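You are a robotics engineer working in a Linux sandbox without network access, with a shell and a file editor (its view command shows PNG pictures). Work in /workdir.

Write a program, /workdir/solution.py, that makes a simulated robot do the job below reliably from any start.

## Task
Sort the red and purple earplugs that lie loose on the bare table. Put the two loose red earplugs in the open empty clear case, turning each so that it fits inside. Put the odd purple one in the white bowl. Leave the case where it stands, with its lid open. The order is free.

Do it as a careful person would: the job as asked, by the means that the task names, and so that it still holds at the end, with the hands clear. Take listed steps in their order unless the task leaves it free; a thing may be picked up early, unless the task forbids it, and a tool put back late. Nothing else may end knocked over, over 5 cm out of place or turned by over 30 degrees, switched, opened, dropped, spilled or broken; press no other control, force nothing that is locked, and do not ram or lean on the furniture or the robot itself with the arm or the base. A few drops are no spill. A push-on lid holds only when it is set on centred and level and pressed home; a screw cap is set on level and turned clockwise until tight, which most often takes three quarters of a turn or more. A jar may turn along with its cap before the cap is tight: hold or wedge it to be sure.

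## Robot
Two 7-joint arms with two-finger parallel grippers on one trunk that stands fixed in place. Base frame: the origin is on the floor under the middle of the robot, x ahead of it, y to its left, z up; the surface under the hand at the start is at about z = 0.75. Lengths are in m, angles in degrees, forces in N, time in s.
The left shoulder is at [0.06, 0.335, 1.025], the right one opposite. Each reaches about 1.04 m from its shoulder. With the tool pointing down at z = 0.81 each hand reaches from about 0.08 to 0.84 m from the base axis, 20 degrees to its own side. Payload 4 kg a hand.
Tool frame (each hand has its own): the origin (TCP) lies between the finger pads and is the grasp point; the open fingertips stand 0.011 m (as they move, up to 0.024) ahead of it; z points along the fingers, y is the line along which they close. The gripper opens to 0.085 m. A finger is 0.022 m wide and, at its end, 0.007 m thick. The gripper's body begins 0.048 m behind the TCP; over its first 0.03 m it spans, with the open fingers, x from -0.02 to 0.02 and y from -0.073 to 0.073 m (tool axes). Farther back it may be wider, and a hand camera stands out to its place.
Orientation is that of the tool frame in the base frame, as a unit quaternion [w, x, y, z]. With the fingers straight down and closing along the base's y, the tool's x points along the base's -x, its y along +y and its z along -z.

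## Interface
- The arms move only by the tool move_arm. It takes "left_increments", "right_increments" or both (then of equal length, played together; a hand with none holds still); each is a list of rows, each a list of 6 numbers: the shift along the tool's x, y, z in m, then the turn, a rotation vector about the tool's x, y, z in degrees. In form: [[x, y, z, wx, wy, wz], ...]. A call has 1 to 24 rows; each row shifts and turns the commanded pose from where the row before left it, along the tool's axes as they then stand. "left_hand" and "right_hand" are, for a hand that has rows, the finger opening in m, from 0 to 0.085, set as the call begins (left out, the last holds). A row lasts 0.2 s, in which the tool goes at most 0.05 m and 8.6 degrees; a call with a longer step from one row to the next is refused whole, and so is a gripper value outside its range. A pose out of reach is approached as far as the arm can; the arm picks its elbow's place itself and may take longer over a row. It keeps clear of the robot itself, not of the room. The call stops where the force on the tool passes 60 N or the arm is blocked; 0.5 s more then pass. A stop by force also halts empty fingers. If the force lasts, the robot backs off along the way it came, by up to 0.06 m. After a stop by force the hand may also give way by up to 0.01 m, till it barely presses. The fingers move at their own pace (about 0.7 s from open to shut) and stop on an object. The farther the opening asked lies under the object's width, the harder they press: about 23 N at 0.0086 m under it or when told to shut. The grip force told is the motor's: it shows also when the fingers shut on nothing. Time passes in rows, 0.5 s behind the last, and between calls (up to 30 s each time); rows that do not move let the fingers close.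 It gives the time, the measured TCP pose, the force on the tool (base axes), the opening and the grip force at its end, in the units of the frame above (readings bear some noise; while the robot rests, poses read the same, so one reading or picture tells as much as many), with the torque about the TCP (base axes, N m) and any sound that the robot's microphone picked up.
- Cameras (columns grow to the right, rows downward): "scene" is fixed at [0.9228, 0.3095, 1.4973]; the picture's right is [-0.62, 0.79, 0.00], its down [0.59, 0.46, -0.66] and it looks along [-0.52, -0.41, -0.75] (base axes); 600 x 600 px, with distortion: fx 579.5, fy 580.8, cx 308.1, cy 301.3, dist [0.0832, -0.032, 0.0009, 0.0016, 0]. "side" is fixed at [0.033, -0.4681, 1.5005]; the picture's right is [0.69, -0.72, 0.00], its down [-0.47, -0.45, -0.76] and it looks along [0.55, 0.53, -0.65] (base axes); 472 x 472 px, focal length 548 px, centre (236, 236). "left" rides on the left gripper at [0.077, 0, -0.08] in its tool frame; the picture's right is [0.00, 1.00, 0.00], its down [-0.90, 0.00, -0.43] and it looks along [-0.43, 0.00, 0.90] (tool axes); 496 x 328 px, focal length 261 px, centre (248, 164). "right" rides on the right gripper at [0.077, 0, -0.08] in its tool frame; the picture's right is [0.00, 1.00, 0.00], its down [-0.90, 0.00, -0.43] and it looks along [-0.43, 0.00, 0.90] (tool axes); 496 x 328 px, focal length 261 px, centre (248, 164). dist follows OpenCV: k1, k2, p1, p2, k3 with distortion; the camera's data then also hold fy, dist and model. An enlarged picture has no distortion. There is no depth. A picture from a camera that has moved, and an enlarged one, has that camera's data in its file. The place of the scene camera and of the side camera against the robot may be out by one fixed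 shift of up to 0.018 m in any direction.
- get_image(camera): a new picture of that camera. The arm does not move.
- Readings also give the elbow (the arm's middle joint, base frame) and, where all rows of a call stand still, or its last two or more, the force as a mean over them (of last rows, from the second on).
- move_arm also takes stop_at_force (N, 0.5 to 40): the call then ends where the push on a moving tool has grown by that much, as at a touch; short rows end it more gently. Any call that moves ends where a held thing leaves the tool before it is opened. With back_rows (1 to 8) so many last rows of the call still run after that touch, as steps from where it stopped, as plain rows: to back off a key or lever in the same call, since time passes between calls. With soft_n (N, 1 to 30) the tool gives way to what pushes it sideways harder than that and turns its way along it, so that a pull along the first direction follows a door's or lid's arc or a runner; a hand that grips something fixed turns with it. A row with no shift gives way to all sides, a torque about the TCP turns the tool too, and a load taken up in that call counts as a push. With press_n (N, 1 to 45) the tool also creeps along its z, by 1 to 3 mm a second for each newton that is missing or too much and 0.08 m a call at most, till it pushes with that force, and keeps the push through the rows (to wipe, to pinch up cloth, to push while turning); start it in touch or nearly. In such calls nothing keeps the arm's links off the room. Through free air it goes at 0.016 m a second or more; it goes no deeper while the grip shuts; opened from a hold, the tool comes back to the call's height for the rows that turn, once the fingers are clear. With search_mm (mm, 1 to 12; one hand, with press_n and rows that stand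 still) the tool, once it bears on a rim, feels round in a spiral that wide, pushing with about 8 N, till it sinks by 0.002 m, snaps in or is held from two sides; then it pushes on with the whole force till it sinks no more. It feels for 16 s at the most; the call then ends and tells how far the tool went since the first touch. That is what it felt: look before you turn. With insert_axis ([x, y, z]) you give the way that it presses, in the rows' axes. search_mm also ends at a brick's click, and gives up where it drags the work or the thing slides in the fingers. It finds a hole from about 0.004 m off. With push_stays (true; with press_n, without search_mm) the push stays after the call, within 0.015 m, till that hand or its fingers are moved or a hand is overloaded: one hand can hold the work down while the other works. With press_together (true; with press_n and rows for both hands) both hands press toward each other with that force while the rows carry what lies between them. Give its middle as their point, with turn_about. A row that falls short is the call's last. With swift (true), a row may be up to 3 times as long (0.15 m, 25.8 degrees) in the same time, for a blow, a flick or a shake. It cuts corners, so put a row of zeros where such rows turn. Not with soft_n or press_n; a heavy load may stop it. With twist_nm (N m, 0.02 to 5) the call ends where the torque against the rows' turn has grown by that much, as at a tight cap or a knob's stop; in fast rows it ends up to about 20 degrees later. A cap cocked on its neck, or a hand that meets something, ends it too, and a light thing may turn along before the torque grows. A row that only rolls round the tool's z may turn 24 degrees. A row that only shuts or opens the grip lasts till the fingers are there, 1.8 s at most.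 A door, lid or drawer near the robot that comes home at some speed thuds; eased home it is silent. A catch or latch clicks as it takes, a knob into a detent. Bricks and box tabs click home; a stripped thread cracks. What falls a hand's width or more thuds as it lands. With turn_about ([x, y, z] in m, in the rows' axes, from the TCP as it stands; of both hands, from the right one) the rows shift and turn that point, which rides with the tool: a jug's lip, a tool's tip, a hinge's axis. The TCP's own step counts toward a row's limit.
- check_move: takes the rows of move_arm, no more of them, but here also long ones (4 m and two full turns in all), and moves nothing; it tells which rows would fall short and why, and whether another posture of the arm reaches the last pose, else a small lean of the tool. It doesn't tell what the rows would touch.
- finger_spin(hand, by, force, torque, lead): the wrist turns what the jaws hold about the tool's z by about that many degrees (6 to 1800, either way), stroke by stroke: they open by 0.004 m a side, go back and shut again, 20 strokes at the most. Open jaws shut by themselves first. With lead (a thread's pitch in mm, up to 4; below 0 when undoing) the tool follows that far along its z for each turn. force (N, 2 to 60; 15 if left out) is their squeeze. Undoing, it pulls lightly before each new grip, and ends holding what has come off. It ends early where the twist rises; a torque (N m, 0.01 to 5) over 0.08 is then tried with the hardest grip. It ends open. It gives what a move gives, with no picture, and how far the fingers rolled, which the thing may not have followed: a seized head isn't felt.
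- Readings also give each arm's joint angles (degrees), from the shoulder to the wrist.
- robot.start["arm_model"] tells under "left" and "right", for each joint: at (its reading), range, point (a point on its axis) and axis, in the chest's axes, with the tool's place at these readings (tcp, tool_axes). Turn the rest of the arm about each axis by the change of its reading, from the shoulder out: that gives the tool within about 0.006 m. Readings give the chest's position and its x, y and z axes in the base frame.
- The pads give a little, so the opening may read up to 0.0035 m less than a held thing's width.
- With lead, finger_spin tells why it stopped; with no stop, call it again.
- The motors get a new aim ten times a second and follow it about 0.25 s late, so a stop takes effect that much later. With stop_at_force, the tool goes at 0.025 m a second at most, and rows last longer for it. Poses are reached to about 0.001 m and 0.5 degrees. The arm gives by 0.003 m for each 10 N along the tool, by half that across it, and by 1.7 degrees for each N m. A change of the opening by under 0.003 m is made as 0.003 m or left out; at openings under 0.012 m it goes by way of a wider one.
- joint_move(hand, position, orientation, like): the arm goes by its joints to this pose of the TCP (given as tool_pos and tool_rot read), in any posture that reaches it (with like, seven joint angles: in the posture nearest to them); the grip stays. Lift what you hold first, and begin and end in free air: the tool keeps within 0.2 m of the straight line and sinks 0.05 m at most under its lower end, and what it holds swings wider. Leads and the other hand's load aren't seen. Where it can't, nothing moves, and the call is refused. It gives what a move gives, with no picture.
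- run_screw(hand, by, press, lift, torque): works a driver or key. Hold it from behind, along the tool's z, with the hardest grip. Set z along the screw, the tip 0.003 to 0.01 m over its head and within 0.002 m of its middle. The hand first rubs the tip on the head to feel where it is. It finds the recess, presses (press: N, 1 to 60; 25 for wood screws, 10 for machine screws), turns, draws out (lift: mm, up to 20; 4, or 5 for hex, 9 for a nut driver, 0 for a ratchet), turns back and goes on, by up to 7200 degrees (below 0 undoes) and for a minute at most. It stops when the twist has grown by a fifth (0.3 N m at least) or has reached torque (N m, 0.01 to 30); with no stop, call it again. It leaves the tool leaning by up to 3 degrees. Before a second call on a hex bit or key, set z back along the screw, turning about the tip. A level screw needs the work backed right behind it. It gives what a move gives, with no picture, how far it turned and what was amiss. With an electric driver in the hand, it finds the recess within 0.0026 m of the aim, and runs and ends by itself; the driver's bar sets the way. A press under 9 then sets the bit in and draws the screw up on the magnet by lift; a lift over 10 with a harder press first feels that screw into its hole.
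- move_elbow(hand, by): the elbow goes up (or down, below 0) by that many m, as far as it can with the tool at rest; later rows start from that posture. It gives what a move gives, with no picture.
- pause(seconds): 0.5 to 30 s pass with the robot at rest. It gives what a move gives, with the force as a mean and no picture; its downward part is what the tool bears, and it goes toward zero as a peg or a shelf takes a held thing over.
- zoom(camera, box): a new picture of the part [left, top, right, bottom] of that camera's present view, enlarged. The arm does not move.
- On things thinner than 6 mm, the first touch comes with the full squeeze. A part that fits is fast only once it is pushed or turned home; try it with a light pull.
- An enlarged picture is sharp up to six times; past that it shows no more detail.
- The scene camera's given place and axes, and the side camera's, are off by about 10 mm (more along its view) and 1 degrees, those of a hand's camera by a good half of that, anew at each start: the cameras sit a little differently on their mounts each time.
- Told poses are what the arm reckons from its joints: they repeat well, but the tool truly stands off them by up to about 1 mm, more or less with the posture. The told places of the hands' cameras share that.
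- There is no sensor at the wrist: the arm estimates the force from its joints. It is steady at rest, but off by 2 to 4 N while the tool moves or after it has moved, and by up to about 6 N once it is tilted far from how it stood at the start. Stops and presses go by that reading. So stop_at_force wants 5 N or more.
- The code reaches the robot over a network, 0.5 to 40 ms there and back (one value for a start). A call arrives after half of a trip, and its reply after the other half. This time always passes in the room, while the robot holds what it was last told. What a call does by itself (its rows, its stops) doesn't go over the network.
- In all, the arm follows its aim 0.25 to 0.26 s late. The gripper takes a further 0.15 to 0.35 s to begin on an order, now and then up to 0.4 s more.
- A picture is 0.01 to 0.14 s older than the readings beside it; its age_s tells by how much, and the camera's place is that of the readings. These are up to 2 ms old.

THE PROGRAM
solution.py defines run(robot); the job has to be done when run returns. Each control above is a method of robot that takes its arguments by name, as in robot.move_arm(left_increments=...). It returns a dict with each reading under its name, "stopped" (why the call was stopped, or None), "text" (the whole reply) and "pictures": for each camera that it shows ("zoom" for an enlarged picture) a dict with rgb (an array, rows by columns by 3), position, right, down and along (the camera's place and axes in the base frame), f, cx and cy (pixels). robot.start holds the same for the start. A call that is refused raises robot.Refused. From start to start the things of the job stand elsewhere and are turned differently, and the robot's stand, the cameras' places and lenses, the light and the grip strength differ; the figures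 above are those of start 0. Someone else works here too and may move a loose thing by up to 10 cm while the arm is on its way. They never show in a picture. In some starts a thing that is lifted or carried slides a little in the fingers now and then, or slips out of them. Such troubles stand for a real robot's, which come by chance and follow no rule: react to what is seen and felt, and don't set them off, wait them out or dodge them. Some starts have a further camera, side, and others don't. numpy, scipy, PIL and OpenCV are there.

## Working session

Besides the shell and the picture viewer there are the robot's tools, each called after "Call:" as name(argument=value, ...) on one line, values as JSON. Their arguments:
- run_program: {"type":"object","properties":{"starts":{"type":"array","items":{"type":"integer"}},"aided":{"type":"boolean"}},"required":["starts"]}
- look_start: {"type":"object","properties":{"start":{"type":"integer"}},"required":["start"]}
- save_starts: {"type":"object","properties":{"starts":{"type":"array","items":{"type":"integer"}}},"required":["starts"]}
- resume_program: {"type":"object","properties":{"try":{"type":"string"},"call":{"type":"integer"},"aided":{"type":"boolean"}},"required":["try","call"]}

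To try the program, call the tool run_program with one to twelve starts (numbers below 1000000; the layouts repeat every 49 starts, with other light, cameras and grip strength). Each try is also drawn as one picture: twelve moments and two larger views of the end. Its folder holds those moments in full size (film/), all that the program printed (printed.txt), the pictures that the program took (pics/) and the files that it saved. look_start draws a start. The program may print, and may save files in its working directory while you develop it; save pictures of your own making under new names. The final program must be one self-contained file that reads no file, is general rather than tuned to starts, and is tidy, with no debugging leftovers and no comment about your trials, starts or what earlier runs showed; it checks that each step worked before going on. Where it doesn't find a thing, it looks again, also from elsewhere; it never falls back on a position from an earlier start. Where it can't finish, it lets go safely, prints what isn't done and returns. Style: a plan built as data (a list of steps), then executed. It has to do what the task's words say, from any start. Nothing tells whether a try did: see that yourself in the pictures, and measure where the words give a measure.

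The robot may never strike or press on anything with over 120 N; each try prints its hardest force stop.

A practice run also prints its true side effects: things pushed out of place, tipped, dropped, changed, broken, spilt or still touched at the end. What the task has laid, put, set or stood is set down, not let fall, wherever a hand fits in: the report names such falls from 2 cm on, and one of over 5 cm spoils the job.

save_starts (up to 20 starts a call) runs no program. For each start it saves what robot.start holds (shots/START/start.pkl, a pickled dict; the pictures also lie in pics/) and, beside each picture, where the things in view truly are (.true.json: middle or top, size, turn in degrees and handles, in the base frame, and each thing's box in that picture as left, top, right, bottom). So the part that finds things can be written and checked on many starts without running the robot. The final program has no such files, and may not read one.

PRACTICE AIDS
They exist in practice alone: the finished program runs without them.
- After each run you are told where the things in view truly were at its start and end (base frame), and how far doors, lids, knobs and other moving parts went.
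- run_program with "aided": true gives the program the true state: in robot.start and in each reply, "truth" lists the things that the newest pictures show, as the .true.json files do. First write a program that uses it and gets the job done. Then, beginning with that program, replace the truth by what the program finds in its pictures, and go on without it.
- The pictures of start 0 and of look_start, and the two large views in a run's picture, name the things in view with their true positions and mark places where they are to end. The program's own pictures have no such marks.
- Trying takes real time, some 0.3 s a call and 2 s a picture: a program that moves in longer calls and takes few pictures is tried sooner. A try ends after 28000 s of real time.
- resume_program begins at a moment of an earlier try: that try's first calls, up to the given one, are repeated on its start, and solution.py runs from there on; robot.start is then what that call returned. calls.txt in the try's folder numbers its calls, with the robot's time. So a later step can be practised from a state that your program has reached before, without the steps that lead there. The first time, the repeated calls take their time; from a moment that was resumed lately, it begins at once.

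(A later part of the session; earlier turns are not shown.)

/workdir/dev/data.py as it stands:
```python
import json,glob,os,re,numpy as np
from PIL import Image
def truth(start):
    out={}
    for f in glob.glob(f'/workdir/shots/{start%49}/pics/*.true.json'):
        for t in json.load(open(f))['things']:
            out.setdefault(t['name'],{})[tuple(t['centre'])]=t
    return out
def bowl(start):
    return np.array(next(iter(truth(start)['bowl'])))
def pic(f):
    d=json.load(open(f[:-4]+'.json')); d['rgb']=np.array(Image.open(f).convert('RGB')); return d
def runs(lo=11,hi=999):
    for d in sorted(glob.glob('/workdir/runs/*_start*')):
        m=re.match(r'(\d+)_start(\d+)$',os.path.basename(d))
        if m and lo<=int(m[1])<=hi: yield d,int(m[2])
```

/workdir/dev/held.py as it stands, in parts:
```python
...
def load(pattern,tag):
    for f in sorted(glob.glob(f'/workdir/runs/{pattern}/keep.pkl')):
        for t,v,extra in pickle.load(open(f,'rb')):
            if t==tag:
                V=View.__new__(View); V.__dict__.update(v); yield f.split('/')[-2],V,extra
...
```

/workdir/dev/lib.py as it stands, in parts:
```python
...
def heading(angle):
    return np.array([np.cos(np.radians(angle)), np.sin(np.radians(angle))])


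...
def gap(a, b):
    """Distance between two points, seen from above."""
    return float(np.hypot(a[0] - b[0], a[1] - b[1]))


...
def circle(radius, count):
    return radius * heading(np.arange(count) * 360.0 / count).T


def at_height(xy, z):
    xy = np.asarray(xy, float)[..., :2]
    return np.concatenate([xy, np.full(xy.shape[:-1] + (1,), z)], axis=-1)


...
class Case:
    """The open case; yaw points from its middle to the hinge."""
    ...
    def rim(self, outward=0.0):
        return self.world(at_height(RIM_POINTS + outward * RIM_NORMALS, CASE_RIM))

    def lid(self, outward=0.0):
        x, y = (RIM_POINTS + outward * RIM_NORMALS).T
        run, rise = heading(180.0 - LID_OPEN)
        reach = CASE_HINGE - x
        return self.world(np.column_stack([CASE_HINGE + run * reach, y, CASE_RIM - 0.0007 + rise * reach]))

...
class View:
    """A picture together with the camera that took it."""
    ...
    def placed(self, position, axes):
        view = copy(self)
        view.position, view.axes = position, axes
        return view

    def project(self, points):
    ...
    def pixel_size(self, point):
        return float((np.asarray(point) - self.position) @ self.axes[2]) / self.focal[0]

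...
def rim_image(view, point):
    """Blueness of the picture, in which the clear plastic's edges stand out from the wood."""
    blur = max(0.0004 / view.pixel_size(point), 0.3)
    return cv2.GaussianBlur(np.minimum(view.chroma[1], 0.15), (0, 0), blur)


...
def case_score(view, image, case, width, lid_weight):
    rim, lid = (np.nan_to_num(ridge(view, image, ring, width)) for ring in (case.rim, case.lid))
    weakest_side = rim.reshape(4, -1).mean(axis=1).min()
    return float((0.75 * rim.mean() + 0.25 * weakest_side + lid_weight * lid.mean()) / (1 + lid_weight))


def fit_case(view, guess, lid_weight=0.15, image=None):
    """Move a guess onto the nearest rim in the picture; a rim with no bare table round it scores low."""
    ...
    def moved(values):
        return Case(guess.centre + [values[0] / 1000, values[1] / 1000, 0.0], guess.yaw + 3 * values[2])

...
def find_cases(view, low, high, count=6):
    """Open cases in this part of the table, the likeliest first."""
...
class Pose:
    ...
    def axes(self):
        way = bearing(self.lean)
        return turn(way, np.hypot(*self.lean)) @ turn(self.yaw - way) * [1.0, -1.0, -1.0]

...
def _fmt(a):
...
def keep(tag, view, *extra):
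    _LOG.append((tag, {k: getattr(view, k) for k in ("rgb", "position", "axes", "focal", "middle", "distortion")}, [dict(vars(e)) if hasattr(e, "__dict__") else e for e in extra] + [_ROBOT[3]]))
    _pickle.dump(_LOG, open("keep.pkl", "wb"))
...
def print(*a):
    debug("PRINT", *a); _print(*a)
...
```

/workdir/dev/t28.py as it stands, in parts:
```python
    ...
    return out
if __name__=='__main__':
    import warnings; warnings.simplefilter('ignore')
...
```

```bash
cd /workdir; cat runs/022_start5378/log.txt | cut -c1-240 | head -120
```

```text
[6 t17 c9] leads {red: [[0.93  0.095 0.755], [0.892 0.052 0.755]], purple: [[0.746 0.246 0.755]], case: [[ 0.799 -0.048  0.761], [ 1.   -0.01  0.76]], bowl: [[ 0.594 -0.092  0.756]]}
[8 t29 c9] found [Plug(p [742.4 272.5 755.5] yaw 115 pitch 0 doubt 0.0)]
[22 t47 c11] calibration left [-6.02 -2.82  0.17 -0.48 -0.22  0.38 -4.6   2.06] [0.11 0.15 0.08 0.05 0.13 0.4  0.17]
[24 t51 c11] bowl [ 0.586 -0.072  0.756] 0.9652
[24 t51 c11] in bowl [] []
[31 t62 c12] plugs purple [1.11 1.11] misfit 0.1 [Plug(p [737.6 275.8 756.9] yaw 114 pitch -3 doubt 0.0)] top [0.6]
[31 t62 c12] grip Grip(Pose([737.6 275.8 751.7] yaw -66 lean [0. 0.]) open 0.022 held Plug(p [ 0.   0.  -3.8] yaw -180 pitch 0 doubt 0.0) sq True cost 1.1) plug Plug(p [737.6 275.8 755.5] yaw 114 pitch 0 doubt 0.0)
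[34 t68 c12] last look [-0.509  0.281  0.   ]
[36 t74 c12] at grip [-0.369  0.087  0.   ] None
[37 t75 c12] shut 0.007 0.0072 30.6
[38 t76 c12] STOPPED move_arm stopped in row 4 (left hand): the held thing left the tool; the commanded pose is now the measured one
[38 t76 c12] PRINT the purple earplug in the white bowl: the left hand was stopped: stopped in row 4 (left hand): the held thing left the tool; the commanded pose is now the measured one
[43 t83 c12] bowl [ 0.586 -0.072  0.756] 0.9951
[43 t83 c12] in bowl [] []
[45 t86 c12] found [Plug(p [738.7 273.6 755.5] yaw 116 pitch 0 doubt 0.0)]
[52 t96 c15] plugs purple [1.12 1.12] misfit 0.1 [Plug(p [737.5 275.  756. ] yaw 115 pitch -2 doubt 0.0)] top [-0.7]
[52 t96 c15] grip Grip(Pose([737.5 275.  751.7] yaw -65 lean [0. 0.]) open 0.022 held Plug(p [ 0.   0.  -3.8] yaw -180 pitch 0 doubt 0.0) sq True cost 1.1) plug Plug(p [737.5 275.  755.5] yaw 115 pitch 0 doubt 0.0)
[56 t104 c15] last look [-0.349  0.116  0.   ]
[58 t109 c15] at grip [ 0.021 -0.12  -0.1  ] None
[59 t110 c15] shut 0.007 0.0088 7.6
[63 t117 c15] bowl again [-2.  0.  0.] 0.7365
[65 t122 c15] release Pose([586.  -72.  761.9] yaw -38 lean [0. 0.]) [-0.03   0.262  0.2  ] 0.0088 None
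[69 t127 c15] bowl [ 0.586 -0.072  0.756] 0.9897
[69 t127 c15] in bowl [Plug(p [590.1 -74.5 762. ] yaw 143 pitch 0 doubt 1.0)] [0]
[71 t130 c16] found [Plug(r [886.3  74.  755.5] yaw 172 pitch 0 doubt 0.0), Plug(r [924.5 118.4 755.5] yaw 92 pitch 0 doubt 0.0)]
[78 t142 c19] plugs red [1.13 1.14] misfit 0.12 [Plug(r [924.1 119.7 755.6] yaw 92 pitch 0 doubt 0.0)] top [-1.4]
[78 t142 c21] grip Grip(Pose([932.1 120.  758.2] yaw 2 lean [36.  1.]) open 0.034 held Plug(r [-8.   0.  -2.5] yaw -90 pitch -0 doubt 0.0) sq False cost 17.8) plug Plug(r [924.1 119.7 755.5] yaw 92 pitch 0 doubt 0.0)
[81 t148 c21] last look [-0.197  0.052  0.   ]
[83 t153 c21] at grip [-0.989  0.171  0.802] None
[84 t156 c21] shut 0.02 0.0168 21.2
[85 t156 c21] STOPPED move_arm stopped in row 3 (left hand): the held thing left the tool; the commanded pose is now the measured one
[85 t156 c21] PRINT the first red earplug in the case: the left hand was stopped: stopped in row 3 (left hand): the held thing left the tool; the commanded pose is now the measured one
[90 t162 c21] found [Plug(r [886.5  74.8 755.5] yaw 172 pitch 0 doubt 0.0), Plug(r [924.9 119.2 755.5] yaw 92 pitch 0 doubt 0.0)]
[97 t173 c23] plugs red [1.12 1.13] misfit 0.15 [Plug(r [924.7 119.9 754.2] yaw 92 pitch 5 doubt 0.0)] top [-2.9]
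[97 t173 c23] grip Grip(Pose([932.7 120.2 758.2] yaw 2 lean [36.  1.]) open 0.034 held Plug(r [-8.  -0.  -2.5] yaw -90 pitch -0 doubt 0.0) sq False cost 17.8) plug Plug(r [924.7 119.9 755.5] yaw 92 pitch 0 doubt 0.0)
[100 t178 c24] last look [-0.261  0.07   0.   ]
[102 t183 c24] at grip [ 0.565 -0.378  0.176] None
[103 t185 c24] STOPPED move_arm stopped in row 2 (left hand): the held thing left the tool; the commanded pose is now the measured one
[103 t185 c24] shut 0.02 0.0195 0.4
[104 t186 c24] shut 0.0168 0.0163 0
[105 t188 c24] shut 0.0136 0.0136 0.1
[106 t189 c24] shut 0.0104 0.0109 0
[107 t190 c24] shut 0.007 0.0064 0
[107 t190 c24] PRINT the first red earplug in the case: the fingers closed beside the red earplug
[109 t193 c24] found [Plug(r [885.9  74.8 755.5] yaw 171 pitch 0 doubt 0.0), Plug(r [898.1 118.7 755.5] yaw -158 pitch 0 doubt 0.0)]
[111 t197 c27] case guesses [Case([792.  -26.6] yaw -18.4 s 0.058), Case([824.5 -38.1] yaw 160.2 s 0.037), Case([792.  -26.7] yaw 160.8 s 0.028)]
[115 t204 c30] case Case([791.3 -26.1] yaw -18.4 s 0.162) Case([791.2 -26.4] yaw -19.2 s 0.177) [0.13, 0.15, 0.16, 0.31]
[122 t218 c30] plugs red [1.12 1.13] misfit 0.11 [Plug(r [896.9 118.2 756.2] yaw -156 pitch -1 doubt 0.0)] top [-0.7]
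[122 t218 c31] grip Grip(Pose([900.8 119.4 757.7] yaw 17 lean [32. 10.]) open 0.023 held Plug(r [-4.5  0.  -0.3] yaw -180 pitch -33 doubt 0.0) sq True cost 8.3) plug Plug(r [896.9 118.2 755.5] yaw -156 pitch 0 doubt 0.0)
[125 t222 c31] last look [ 0.064 -0.406  0.   ]
[127 t227 c31] at grip [ 0.536 -0.57   0.562] None
[128 t229 c31] shut 0.007 0.0091 5.9
[132 t234 c31] case again [-0.481  0.242  0.   ] 0.08846 0.1781
[137 t238 c31] release Pose([792.2 -34.4 768.4] yaw -19 lean [ 31. -11.]) [-0.171 -0.22  -0.265] 0.0091 None
[143 t248 c36] case Case([791.4 -25.7] yaw -18.7 s 0.135) Case([791.2 -26.4] yaw -19.1 s 0.168) [0.1, 0.12, 0.14, 0.29]
[143 t248 c36] plugs red [1.16 1.14] misfit 0.1 [Plug(r [790.7 -34.9 757.4] yaw 170 pitch -1 doubt 0.0)] top [0.6]
[143 t248 c37] slot 3.766 [-0.49  5.98] 4.653
[145 t256 c37] found [Plug(r [886.7  74.8 755.5] yaw 172 pitch 0 doubt 0.0)]
[152 t266 c38] plugs red [1.12 1.11] misfit 0.1 [Plug(r [884.8  74.3 754.8] yaw 172 pitch -1 doubt 0.0)] top [-2.1]
[152 t266 c39] grip Grip(Pose([888.8  73.7 756.7] yaw -8 lean [27. -4.]) open 0.022 held Plug(r [-4.1  0.  -0.8] yaw -180 pitch -27 doubt 0.0) sq True cost 7.0) plug Plug(r [884.8  74.3 755.5] yaw 172 pitch 0 doubt 0.0)
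[155 t271 c39] last look [-0.006  0.545  0.   ]
[157 t276 c39] at grip [0.701 0.54  0.081] None
[158 t278 c39] shut 0.007 0.0091 4.8
[162 t282 c39] case again [-0.076 -0.277  0.   ] 0.4518 0.1519
[167 t287 c39] release Pose([796.6 -21.5 769.2] yaw -14 lean [26. -7.]) [ 0.209 -0.035 -0.409] 0.0091 None
[173 t296 c43] case Case([791.1 -26.1] yaw -18.5 s 0.140) Case([791.3 -26.2] yaw -19.2 s 0.167) [0.08, 0.1, 0.14, 0.3]
[173 t296 c45] plugs red [2.39 2.33] misfit 0.13 [Plug(r [792.9 -21.  758. ] yaw 166 pitch -4 doubt 0.0), Plug(r [790.6 -34.5 758.1] yaw 170 pitch -3 doubt 0.0)] top [1.7, 1.7]
[175 t305 c46] bowl [ 0.586 -0.072  0.756] 0.9833
[175 t305 c46] in bowl [Plug(p [589.7 -74.2 762. ] yaw 143 pitch 0 doubt 1.0)] [0]
[177 t311 c46] PRINT done: the purple earplug in the white bowl
[177 t311 c46] PRINT done: the first red earplug in the case
[177 t311 c46] PRINT done: the second red earplug in the case
[177 t311 c46] PRINT done: the purple earplug still in the white bowl
```

```bash
cd /workdir; cp dev/p1_see.py dev/p1_v2.py; cp dev/p2_hand.py dev/p2_v2.py; cp dev/p3_job.py dev/p3_v2.py; cp dev/lib.py dev/lib_v2.py; python3 - <<'E'
import pickle,numpy as np
res=pickle.load(open('/workdir/dev/t28.pkl','rb'))
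for cams in (('left','right'),('scene',),('side',)):
    R=[o for o in res if o['id'][1] in cams]; A={k:np.array([o[k] for o in R],float) for k in R[0] if k!='id'}
    print(cams,len(R))
    for k,x in A.items():
        print('  %-8s n=%3d'%(k,np.isfinite(x[:,0]).sum()),'min',np.nanmin(x,0).round(2),'med',np.nanmedian(x,0).round(2),'max',np.nanmax(x,0).round(2),'sd',np.nanstd(x,0).round(3),' sd after',{j:np.nanstd(x-A[j],0).round(3).tolist() for j in ('wood0','wood') if j!=k} if k in('red','purple','bowl','wood') else '')
E
nproc
```

```text
('left', 'right') 99
  wood0    n= 99 min [ 0.08 -0.73] med [ 0.15 -0.58] max [ 0.31 -0.51] sd [0.042 0.041]  sd after 
  finger0  n= 99 min [-0.15 -0.07] med [-0.04  0.02] max [0.18 0.11] sd [0.049 0.041]  sd after 
  wood     n= 99 min [ 0.08 -0.67] med [ 0.15 -0.57] max [ 0.32 -0.49] sd [0.044 0.039]  sd after {'wood0': [0.016, 0.021]}
  finger   n= 99 min [-0.13 -0.02] med [-0.05  0.08] max [0.16 0.18] sd [0.046 0.04 ]  sd after 
  red      n= 94 min [0.57 0.1 ] med [0.68 0.18] max [0.87 0.24] sd [0.056 0.034]  sd after {'wood0': [0.034, 0.027], 'wood': [0.028, 0.019]}
  purple   n= 73 min [-0.04  0.36] med [0.05 0.44] max [0.16 0.51] sd [0.05  0.031]  sd after {'wood0': [0.031, 0.031], 'wood': [0.029, 0.023]}
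  bowl     n= 75 min [-0.21 -0.  ] med [-0.08  0.09] max [0.08 0.16] sd [0.046 0.036]  sd after {'wood0': [0.024, 0.026], 'wood': [0.024, 0.017]}
('scene',) 67
  wood0    n= 67 min [ 0.03 -0.67] med [ 0.14 -0.55] max [ 0.29 -0.45] sd [0.048 0.044]  sd after 
  finger0  n= 67 min [-0.4  -0.05] med [-0.09  0.09] max [0.08 0.31] sd [0.095 0.071]  sd after 
  wood     n= 67 min [ 0.03 -0.67] med [ 0.14 -0.55] max [ 0.29 -0.45] sd [0.048 0.044]  sd after {'wood0': [0.002, 0.002]}
  finger   n= 67 min [-0.37 -0.04] med [-0.09  0.1 ] max [0.11 0.35] sd [0.086 0.067]  sd after 
  red      n= 67 min [0.52 0.03] med [0.64 0.16] max [0.82 0.24] sd [0.054 0.045]  sd after {'wood0': [0.021, 0.019], 'wood': [0.021, 0.02]}
  purple   n= 63 min [-0.07  0.35] med [0.05 0.42] max [0.22 0.52] sd [0.057 0.037]  sd after {'wood0': [0.031, 0.023], 'wood': [0.031, 0.023]}
  bowl     n= 67 min [-0.25 -0.55] med [-0.09  0.1 ] max [0.19 0.19] sd [0.069 0.097]  sd after {'wood0': [0.044, 0.084], 'wood': [0.043, 0.084]}
('side',) 67
  wood0    n= 67 min [ 0.06 -0.64] med [ 0.14 -0.56] max [ 0.24 -0.44] sd [0.037 0.038]  sd after 
  finger0  n= 67 min [-0.35 -0.04] med [-0.11  0.11] max [0.03 0.38] sd [0.086 0.08 ]  sd after 
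  wood     n= 67 min [ 0.06 -0.64] med [ 0.14 -0.56] max [ 0.24 -0.44] sd [0.037 0.038]  sd after {'wood0': [0.004, 0.006]}
  finger   n= 67 min [-0.18 -0.08] med [-0.09  0.09] max [0.03 0.16] sd [0.052 0.052]  sd after 
  red      n= 54 min [0.53 0.01] med [0.64 0.15] max [0.75 0.26] sd [0.044 0.047]  sd after {'wood0': [0.038, 0.036], 'wood': [0.038, 0.035]}
  purple   n= 49 min [-0.04  0.33] med [0.05 0.4 ] max [0.17 0.5 ] sd [0.051 0.039]  sd after {'wood0': [0.034, 0.028], 'wood': [0.034, 0.028]}
  bowl     n= 67 min [-0.2  -0.13] med [-0.09  0.09] max [0.05 0.2 ] sd [0.048 0.049]  sd after {'wood0': [0.031, 0.042], 'wood': [0.03, 0.043]}
2
```

```bash
cd /workdir; grep -n "case again" runs/022_start5138/log.txt; sed -n 140,156p runs/022_start5138/calls.txt | cut -c1-200; cat runs/022_start5138/pics/150_zoom.json; grep -h "case again" runs/*/log.txt | wc -l
```

```text
25:[91 t170 c27] case again [ 0.344 -0.158  0.   ] 0.04658 0.1456
36:[123 t227 c33] case again [0.531 0.347 0.   ] -0.5786 0.06701
48:[154 t283 c38] case again [ 0.379 -0.452  0.   ] -0.6156 0.1209
140 262.2 s get_image
141 263.9 s move_arm
142 264.0 s zoom
143 267.9 s move_arm
144 267.9 s zoom
145 269.2 s move_arm
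146 272.5 s move_arm
147 272.6 s zoom
148 275.8 s move_arm
149 277.4 s move_arm
150 278.7 s move_arm
151 280.4 s move_arm
152 280.5 s zoom
153 282.9 s move_arm
154 282.9 s zoom
155 283.0 s zoom
156 284.5 s move_arm
{"position": [0.7615, -0.0096, 0.9255], "right": [0.5677, -0.8171, 0.1], "down": [-0.822, -0.5561, 0.1219], "along": [-0.0441, -0.1514, -0.9875], "f": 545.6, "cx": 261.6, "cy": 189.1, "age_s": 0.028}164
```

```bash
cd /workdir; cat > dev/t29.py <<'E'
import sys,pickle; sys.path.insert(0,'/workdir/dev')
from data import *
import lib_v2 as L, cv2
from multiprocessing import Pool
cv2.setNumThreads(1)
def items():
    for d,s in runs(13):
        if not os.path.exists(d+'/log.txt'): continue
        calls=[l.split() for l in open(d+'/calls.txt') if l[0].isdigit()]
        z=[int(c[0]) for c in calls if c[3]=='zoom']
        pics=sorted(glob.glob(d+'/pics/*_zoom.png'),key=lambda f:int(os.path.basename(f).split('_')[0]))
        if len(z)!=len(pics): print('mismatch',d,len(z),len(pics)); continue
        ref=None
        for l in open(d+'/log.txt'):
            m=re.match(r'\[(\d+) .*?\] case Case\(\[\s*(\S+)\s+(\S+?)\s*\] yaw (\S+) s (\S+)\) Case\(.*? s (\S+)\)',l)
            if m: ref=(float(m[2])/1000,float(m[3])/1000,float(m[4]),min(float(m[5]),float(m[6])))
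            m=re.match(r'\[(\d+) .*?\] case again \[(.*?)\] (\S+) (\S+)',l)
            if m and ref and int(m[1]) in z: yield s,pics[z.index(int(m[1]))],ref,np.array(m[2].split(),float),float(m[4])
def parts(v,guess,image):
    c=L.fit_case(v,guess,0.15,image)
    narrow=max(0.0017,1.6*v.pixel_size(guess.centre))
    raw=L.case_score(v,image,c,narrow,0.15)
    return c,raw
def one(a):
    s,f,ref,off,score=a
    v=L.View(pic(f)); c0=np.array([ref[0],ref[1],L.CASE_RIM])
    image=L.rim_image(v,c0)
    cs=L.find_cases(v,c0[:2]-0.02,c0[:2]+0.02,3)
    cs=[L.fit_case(v,L.Case(c.centre,ref[2]),0.15,image) for c in cs if L.gap(c.centre,c0)<0.02]
    if not cs: return None
    true=max(cs,key=lambda c:c.score)
    c,raw=parts(v,true,image)
    rng=np.random.default_rng(s); moved=[]
    for dist in (0.004,0.005,0.006,0.008,0.01,0.013,0.016,0.02,0.025,0.03,0.035,0.04):
        for k in range(2):
            g=L.Case(true.centre+L.at_height(dist*L.heading(rng.uniform(0,360)),0.0),true.yaw+(rng.uniform(-30,30) if k else 0))
            m,r=parts(v,g,image)
            moved.append((dist,L.gap(m.centre,g.centre),m.score,r))
    return dict(s=s,f=f,ref=ref[3],off=off,logged=score,score=c.score,raw=raw,moved=np.array(moved))
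if __name__=='__main__':
    it=list(items()); print(len(it))
    with Pool(2) as p: res=[r for r in p.map(one,it,1) if r]
    pickle.dump(res,open('/workdir/dev/t29.pkl','wb'))
E
time python3 dev/t29.py; python3 - <<'E'
import pickle,numpy as np
res=pickle.load(open('/workdir/dev/t29.pkl','rb'))
ok=[r for r in res if np.linalg.norm(r['off'])<3]
ok.sort(key=lambda r:r['logged']/r['ref'])
for r in ok[:14]: print(r['f'][14:],'ref %.3f logged %.3f score %.3f raw %.3f'%(r['ref'],r['logged'],r['score'],r['raw']),r['off'].round(1))
M=np.vstack([np.c_[r['moved'],np.full(len(r['moved']),r['ref'])] for r in res])
st=M[M[:,1]<0.003]
print(len(M),len(st))
for th in (.6,.5,.4,.35,.3,.25,.2):
    print(th,'missed with bare',(st[:,2]>th*st[:,4]).sum(),'raw',(st[:,3]>th*st[:,4]).sum(), np.unique(st[st[:,2]>th*st[:,4],0],return_counts=True))
E
```

```text
138
015_start25/pics/141_zoom.png ref 0.167 logged -0.002 score 0.098 raw 0.098 [ 1.  -0.8  0. ]
022_start5138/pics/150_zoom.png ref 0.143 logged 0.067 score 0.160 raw 0.160 [0.5 0.3 0. ]
018_start60495/pics/089_zoom.png ref 0.160 logged 0.118 score 0.080 raw 0.080 [ 0.3 -0.4  0. ]
018_start38073/pics/095_zoom.png ref 0.154 logged 0.117 score 0.069 raw 0.069 [ 0.2 -0.3  0. ]
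022_start5138/pics/185_zoom.png ref 0.158 logged 0.121 score 0.086 raw 0.086 [ 0.4 -0.5  0. ]
013_start3/pics/135_zoom.png ref 0.138 logged 0.106 score 0.067 raw 0.067 [-0.2  0.1  0. ]
015_start19/pics/089_zoom.png ref 0.173 logged 0.133 score 0.184 raw 0.184 [0. 0. 0.]
014_start22/pics/094_zoom.png ref 0.179 logged 0.140 score 0.086 raw 0.086 [0.  0.5 0. ]
015_start19/pics/147_zoom.png ref 0.175 logged 0.137 score 0.185 raw 0.185 [-0.1 -0.2  0. ]
013_start8/pics/145_zoom.png ref 0.154 logged 0.126 score 0.072 raw 0.072 [0.5 0.2 0. ]
014_start19/pics/089_zoom.png ref 0.180 logged 0.147 score 0.186 raw 0.186 [-0.  -0.1  0. ]
017_start19/pics/089_zoom.png ref 0.184 logged 0.151 score 0.186 raw 0.186 [0.3 0.1 0. ]
014_start12/pics/123_zoom.png ref 0.139 logged 0.114 score 0.122 raw 0.122 [0.2 0.4 0. ]
018_start494956/pics/188_zoom.png ref 0.152 logged 0.125 score 0.059 raw 0.059 [ 0.4 -0.4  0. ]
3312 2888
0.6 missed with bare 5 raw 5 (array([0.004, 0.005, 0.006]), array([1, 2, 2]))
0.5 missed with bare 34 raw 34 (array([0.004, 0.005, 0.006, 0.008, 0.013]), array([ 9,  9, 12,  2,  2]))
0.4 missed with bare 105 raw 105 (array([0.004, 0.005, 0.006, 0.008, 0.013]), array([47, 29, 24,  3,  2]))
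0.35 missed with bare 147 raw 147 (array([0.004, 0.005, 0.006, 0.008, 0.01 , 0.013, 0.016]), array([63, 43, 30,  4,  2,  2,  3]))
0.3 missed with bare 214 raw 214 (array([0.004, 0.005, 0.006, 0.008, 0.01 , 0.013, 0.016, 0.035]), array([83, 66, 41, 10,  4,  2,  4,  4]))
0.25 missed with bare 275 raw 276 (array([0.004, 0.005, 0.006, 0.008, 0.01 , 0.013, 0.016, 0.035]), array([101,  79,  54,  19,   6,   2,   4,  10]))
0.2 missed with bare 408 raw 408 (array([0.004, 0.005, 0.006, 0.008, 0.01 , 0.013, 0.016, 0.02 , 0.025,
       0.03 , 0.035, 0.04 ]), array([130, 108,  83,  34,  18,   5,   7,   2,   1,   2,  16,   2]))
real	1m38.426s
user	3m11.979s
sys	0m0.678s
```

```bash
cd /workdir; cut -c1-250 runs/022_start5138/log.txt | sed -n 1,60p
```

```text
[6 t16 c9] leads {red: [[ 0.853 -0.095  0.755], [0.857 0.153 0.755]], purple: [[0.711 0.149 0.755]], case: [[ 0.939 -0.576  0.761], [ 0.763 -0.024  0.761], [0.953 0.028 0.761], [0.328 0.239 0.761]], bowl: [[ 0.492 -0.186  0.756], [0.666 0.43  0.756]]
[8 t28 c9] found [Plug(p [702.4 145.6 755.5] yaw 96 pitch 0 doubt 0.0)]
[22 t47 c12] calibration left [ 4.8  -1.63  0.7   0.28  1.15  0.07  3.54  7.51] [0.07 0.15 0.04 0.08 0.16 0.35 0.14]
[24 t51 c12] bowl [ 0.484 -0.178  0.756] 0.9843
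[24 t51 c12] in bowl [] []
[31 t61 c13] plugs purple [1.16 1.11] misfit 0.12 [Plug(p [706.3 151.6 756. ] yaw -83 pitch -0 doubt 0.0)] top [-0.9]
[31 t61 c13] grip Grip(Pose([706.3 151.6 751.7] yaw -83 lean [0. 0.]) open 0.022 held Plug(p [ 0.   0.  -3.8] yaw 0 pitch 0 doubt 0.0) sq True cost 1.1) plug Plug(p [706.3 151.6 755.5] yaw -83 pitch 0 doubt 0.0)
[35 t69 c13] last look [-0.338  0.205  0.   ]
[37 t74 c13] at grip [-0.757 -0.069  0.4  ] None
[38 t76 c13] shut 0.007 0.0096 4.4
[42 t82 c13] bowl again [0. 0. 0.] 0.8203
[44 t86 c13] release Pose([ 484.  -178.   761.9] yaw -50 lean [0. 0.]) [ 0.368  0.262 -0.4  ] 0.0096 None
[48 t92 c14] bowl [ 0.484 -0.178  0.756] 0.9945
[48 t92 c14] in bowl [Plug(p [ 482.9 -175.2  762. ] yaw 130 pitch 0 doubt 1.3)] [0]
[50 t95 c14] found [Plug(r [852.7 153.9 755.5] yaw -167 pitch 0 doubt 0.0), Plug(r [844.3 -96.5 755.5] yaw 46 pitch 0 doubt 0.0)]
[66 t124 c18] calibration right [-2.18 -5.88  7.36 -0.02 -0.1   0.31  2.25 -0.32] [0.02 0.09 0.12 0.06 0.17 0.18 0.04]
[68 t128 c20] case guesses [Case([ 784.6 -535.2] yaw 178.4 s 0.007), Case([ 927.3 -637.4] yaw -125.0 s 0.004), Case([ 927.3 -637.1] yaw 139.8 s 0.001)]
[70 t134 c22] case guesses [Case([757.5 -22.2] yaw -145.8 s 0.047), Case([728.4 -41.2] yaw 32.2 s 0.036), Case([757.6 -22. ] yaw -57.1 s 0.026)]
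[74 t142 c25] case Case([757.8 -22.8] yaw -145.8 s 0.147) Case([758.2 -22.3] yaw -145.4 s 0.159) [0.08, 0.14, 0.15, 0.28]
[81 t155 c25] plugs red [1.16 1.13] misfit 0.1 [Plug(r [845.6 -97.6 755.7] yaw -134 pitch -1 doubt 0.0)] top [-1.1]
[81 t155 c26] grip Grip(Pose([845.6 -97.6 755.6] yaw 46 lean [14. 15.]) open 0.022 held Plug(r [-0.1  0.   0.1] yaw -180 pitch -21 doubt 0.0) sq True cost 6.9) plug Plug(r [845.6 -97.6 755.5] yaw -134 pitch 0 doubt 0.0)
[84 t159 c26] last look [0.166 0.001 0.   ]
[86 t164 c26] at grip [ 0.674  0.177 -0.263] None
[87 t166 c26] shut 0.007 0.0092 5.6
[91 t170 c27] case again [ 0.344 -0.158  0.   ] 0.04658 0.1456
[96 t174 c27] release Pose([754.1 -16.5 766.3] yaw 34 lean [17. 12.]) [-0.209  0.232  0.004] 0.0092 None
[102 t185 c30] case Case([757.8 -22.6] yaw -146.3 s 0.143) Case([757.6 -22.2] yaw -145.8 s 0.157) [0.07, 0.09, 0.14, 0.27]
[102 t185 c30] plugs red [1.15 1.14] misfit 0.1 [Plug(r [754.2 -15.8 758. ] yaw -145 pitch -1 doubt 0.0)] top [1.3]
[102 t185 c31] slot 3.51 [-0.11  6.5 ] 0.96
[104 t192 c31] found [Plug(r [855.6 154.2 755.5] yaw -168 pitch 0 doubt 0.0)]
[113 t211 c32] plugs red [1.12 1.15] misfit 0.1 [Plug(r [854.  152.8 755.9] yaw 11 pitch 1 doubt 0.0)] top [-1.2]
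[113 t211 c33] grip Grip(Pose([854.  152.8 755.1] yaw 4 lean [18.  1.]) open 0.023 held Plug(r [ 0.1  0.  -0.4] yaw 0 pitch 18 doubt 0.0) sq True cost 5.8) plug Plug(r [854.  152.8 755.5] yaw 11 pitch 0 doubt 0.0)
[116 t216 c33] last look [-0.195  0.156  0.   ]
[118 t221 c33] at grip [-0.32  1.13 -0.45] None
[119 t222 c33] shut 0.007 0.0096 7.2
[123 t227 c33] case again [0.531 0.347 0.   ] -0.5786 0.06701
[123 t227 c33] PRINT the second red earplug in the case: the case has moved
[127 t236 c34] release Pose([600.  -50.  756.8] yaw 0 lean [18.  0.]) [-0.513 -0.071 -0.517] 0.0096 None
[135 t253 c36] case Case([757.3 -22.5] yaw -146.5 s 0.158) Case([757.6 -22. ] yaw -145.9 s 0.158) [0.07, 0.09, 0.15, 0.29]
[135 t253 c37] plugs red [1.15 1.16] misfit 0.09 [Plug(r [754.2 -15.6 757.8] yaw -145 pitch -4 doubt 0.0)] top [1.7]
[135 t253 c37] slot 3.404 [-0.09  6.5 ] 0.7545
[137 t259 c37] found [Plug(r [600.1 -50.2 755.5] yaw -179 pitch 0 doubt 0.0)]
[144 t268 c38] plugs red [1.16 1.16] misfit 0.12 [Plug(r [601.6 -51.1 755. ] yaw 0 pitch 0 doubt 0.0)] top [-2]
[144 t268 c38] grip Grip(Pose([601.6 -51.1 751.7] yaw 0 lean [0. 0.]) open 0.022 held Plug(r [ 0.   0.  -3.8] yaw 0 pitch 0 doubt 0.0) sq True cost 0.2) plug Plug(r [601.6 -51.1 755.5] yaw 0 pitch 0 doubt 0.0)
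[147 t272 c38] last look [ 0.177 -0.099  0.   ]
[149 t277 c38] at grip [ 0.838 -0.243  0.201] None
[150 t279 c38] shut 0.007 0.0092 5
[154 t283 c38] case again [ 0.379 -0.452  0.   ] -0.6156 0.1209
[159 t288 c38] release Pose([762.  -27.7 765.9] yaw 35 lean [7. 5.]) [-0.071 -0.357  0.276] 0.0092 None
[165 t298 c41] case Case([757.6 -22.3] yaw -146.3 s 0.137) Case([757.4 -22.1] yaw -145.8 s 0.156) [0.05, 0.06, 0.14, 0.27]
[165 t298 c44] plugs red [2.35 2.35] misfit 0.11 [Plug(r [754.2 -15.6 758.2] yaw -145 pitch -3 doubt 0.0), Plug(r [761.1 -29.  758.1] yaw 34 pitch 2 doubt 0.0)] top [1.8, 1]
[169 t314 c44] bowl [ 0.484 -0.178  0.756] 0.9841
[169 t314 c44] in bowl [Plug(p [ 483.  -175.4  762. ] yaw 131 pitch 0 doubt 1.4)] [0]
[171 t320 c44] PRINT done: the purple earplug in the white bowl
[171 t320 c44] PRINT done: the first red earplug in the case
[171 t320 c44] PRINT done: the second red earplug in the case
[171 t320 c44] PRINT done: the purple earplug still in the white bowl
```

View /workdir/runs/022_start5138/pics/150_zoom.png

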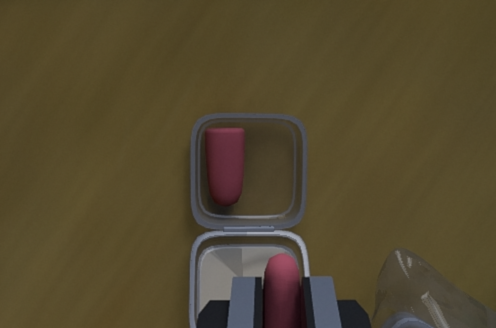

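```bash
cd /workdir; cat > dev/t30.py <<'E'
import sys,pickle; sys.path.insert(0,'/workdir/dev')
from data import *
import lib_v2 as L, cv2
from scipy.spatial.transform import Rotation
def calibrated(v,values):
    # told camera -> tool frame (nominal mount) -> calibrated
    A=np.array([[0,1,0],[-.9,0,-.43],[-.43,0,.9]]); A/=np.linalg.norm(A,axis=1)[:,None]
    R=v.axes.T@A
    return v.placed(v.position+R@values[:3]/1000, Rotation.from_rotvec(values[3:6],degrees=True).as_matrix()@v.axes)
if __name__=='__main__':
    d='/workdir/runs/022_start5138'
    for f,cal in (('150',[4.8,-1.63,0.7,0.28,1.15,0.07]),('150',[-2.18,-5.88,7.36,-0.02,-0.1,0.31]),('150',[0]*6),('185',[4.8,-1.63,0.7,0.28,1.15,0.07]),('185',[-2.18,-5.88,7.36,-0.02,-0.1,0.31])):
        v=calibrated(L.View(pic(f'{d}/pics/{f}_zoom.png')),np.array(cal,float))
        g=L.Case(np.array([.7577,-.0224,L.CASE_RIM]),-146.05)
        c=L.fit_case(v,g); print(f,cal,L._fmt(c),[L._fmt(x) for x in L.find_cases(v,g.centre[:2]-.02,g.centre[:2]+.02,3)[:2]])
        im=cv2.resize(np.clip(v.rgb*2.0,0,255).astype(np.uint8),None,fx=2,fy=2)
        for p in v.project(np.vstack([c.rim(),c.lid()])): cv2.circle(im,tuple(int(x) for x in (p+.5)*2),2,(0,255,0),-1)
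        if f=='150' and cal[0]==4.8: Image.fromarray(im).save('/workdir/dev/o.png')
E
python3 dev/t30.py; ls runs/022_start5138/pics | tr '\n' ' ' | sed 's/[0-9]*_[a-z]*\.json //g'; grep -c zoom runs/022_start5138/calls.txt; sed -n 118,128p runs/022_start5138/calls.txt
```

```text
150 [4.8, -1.63, 0.7, 0.28, 1.15, 0.07] Case([756.8 -22.6] yaw -146.2 s 0.156) ['Case([756.9 -22.5] yaw -146.4 s 0.123)', 'Case([756.8 -22.6] yaw 34.4 s 0.078)']
150 [-2.18, -5.88, 7.36, -0.02, -0.1, 0.31] Case([757.1 -21.7] yaw -145.4 s 0.050) ['Case([753.9 -23.9] yaw -145.4 s 0.095)', 'Case([753.8 -23.8] yaw 124.2 s 0.068)']
150 [0, 0, 0, 0, 0, 0] Case([760.5 -18.3] yaw -161.1 s -0.002) ['Case([756.6 -28.9] yaw -146.5 s 0.125)', 'Case([756.4 -29. ] yaw 34.6 s 0.081)']
185 [4.8, -1.63, 0.7, 0.28, 1.15, 0.07] Case([757.8 -21.6] yaw -146.7 s 0.068) ['Case([761.1 -19.5] yaw -56.9 s 0.072)', 'Case([761.  -19.5] yaw -146.5 s 0.069)']
185 [-2.18, -5.88, 7.36, -0.02, -0.1, 0.31] Case([758.2 -22.8] yaw -146.9 s 0.122) ['Case([758.2 -22.8] yaw -147.3 s 0.100)', 'Case([758.2 -22.9] yaw 33.2 s 0.060)']
000_left.png 000_right.png 000_scene.png 000_side.png 007_scene.png 008_side.png 011_left.png 013_zoom.png 016_zoom.png 018_zoom.png 021_zoom.png 023_zoom.png 026_zoom.png 028_zoom.png 031_left.png 034_left.png 037_zoom.png 039_zoom.png 045_zoom.png 051_zoom.png 054_left.png 061_left.png 064_left.png 070_zoom.png 072_zoom.png 074_zoom.png 077_zoom.png 079_zoom.png 082_zoom.png 084_zoom.png 086_right.png 089_right.png 091_zoom.png 094_zoom.png 097_right.png 100_zoom.png 102_zoom.png 105_zoom.png 111_zoom.png 113_zoom.png 114_zoom.png 117_zoom.png 124_zoom.png 126_zoom.png 129_right.png 135_left.png 137_zoom.png 139_zoom.png 143_zoom.png 148_zoom.png 150_zoom.png 162_zoom.png 164_zoom.png 167_right.png 170_right.png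 172_zoom.png 174_zoom.png 177_zoom.png 183_zoom.png 185_zoom.png 186_zoom.png 188_zoom.png 195_zoom.png 197_zoom.png 202_left.png 45
118 221.0 s move_arm
119 222.3 s move_arm
120 224.0 s move_arm
121 224.1 s zoom
122 227.1 s move_arm
123 227.1 s zoom
124 228.2 s move_arm
125 230.7 s move_arm
126 233.8 s move_arm
127 235.5 s move_arm
128 236.9 s move_arm
```

```bash
cd /workdir; cat > dev/t30.py <<'E'
import sys,pickle; sys.path.insert(0,'/workdir/dev')
from data import *
import lib_v2 as L, cv2
d='/workdir/runs/022_start5138'
K=pickle.load(open(d+'/keep.pkl','rb'))
ref=L.View(pic(d+'/pics/148_zoom.png'))
k=[k for k in K if k[1]['rgb'].shape==ref.rgb.shape and (k[1]['rgb']==ref.rgb).all()][0]
print(k[0])
off=ref.axes@(k[1]['position']-ref.position); rot=k[1]['axes']@ref.axes.T
print(off*1000,rot.round(4))
v=L.View(pic(d+'/pics/150_zoom.png')); v=v.placed(v.position+v.axes.T@off,rot@v.axes)
g=L.Case(np.array([.7577,-.0224,L.CASE_RIM]),-146.05)
c=L.fit_case(v,g); print(L._fmt(c),[L._fmt(L.fit_case(v,x)) for x in L.find_cases(v,g.centre[:2]-.02,g.centre[:2]+.02,3)[:2]])
E
python3 dev/t30.py; python3 - <<'E'
import sys; sys.path.insert(0,'/workdir/dev')
from data import *
print({k:list(v) for k,v in truth(5138).items() if 'case' in k})
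E
grep -h "case again" runs/*/log.txt | sed 's/.*case again \[//; s/\]//' | awk '{d=sqrt($1*$1+$2*$2); print d, $4, $5}' | sort -n | tail -15
```

```text
lifted
[-2.0779 -3.2806 -1.4943] [[ 0.9998 -0.      0.0159]
 [-0.0002  1.0001 -0.0016]
 [-0.0158  0.0015  0.9999]]
Case([756.3 -23.3] yaw -146.3 s 0.155) ['Case([756.3 -23.3] yaw -146.2 s 0.155)', 'Case([756.3 -23.3] yaw 34.4 s 0.144)']
{'spare case': [(0.756, -0.023, 0.755)], 'case lid': [(0.695, -0.15, 0.784)]}
0.659831 0.003489 0.1522
0.688709 -0.4128 0.1401
0.717006 -0.9781 0.1909
0.717432 0.2782 0.1493
0.784123 -0.2094 0.1453
0.788438 -0.4355 0.1412
0.806419 0.2124 0.1718
0.907516 -0.4758 0.1516
0.960342 0.59 0.1869
1.04091 -0.4168 0.1984
1.09417 -0.1363 0.1524
1.24439 -0.3848 0.1545
1.26606 -0.2318 -0.00203
1.50881 0.2289 0.127
1.66048 1.762 0.1202
```

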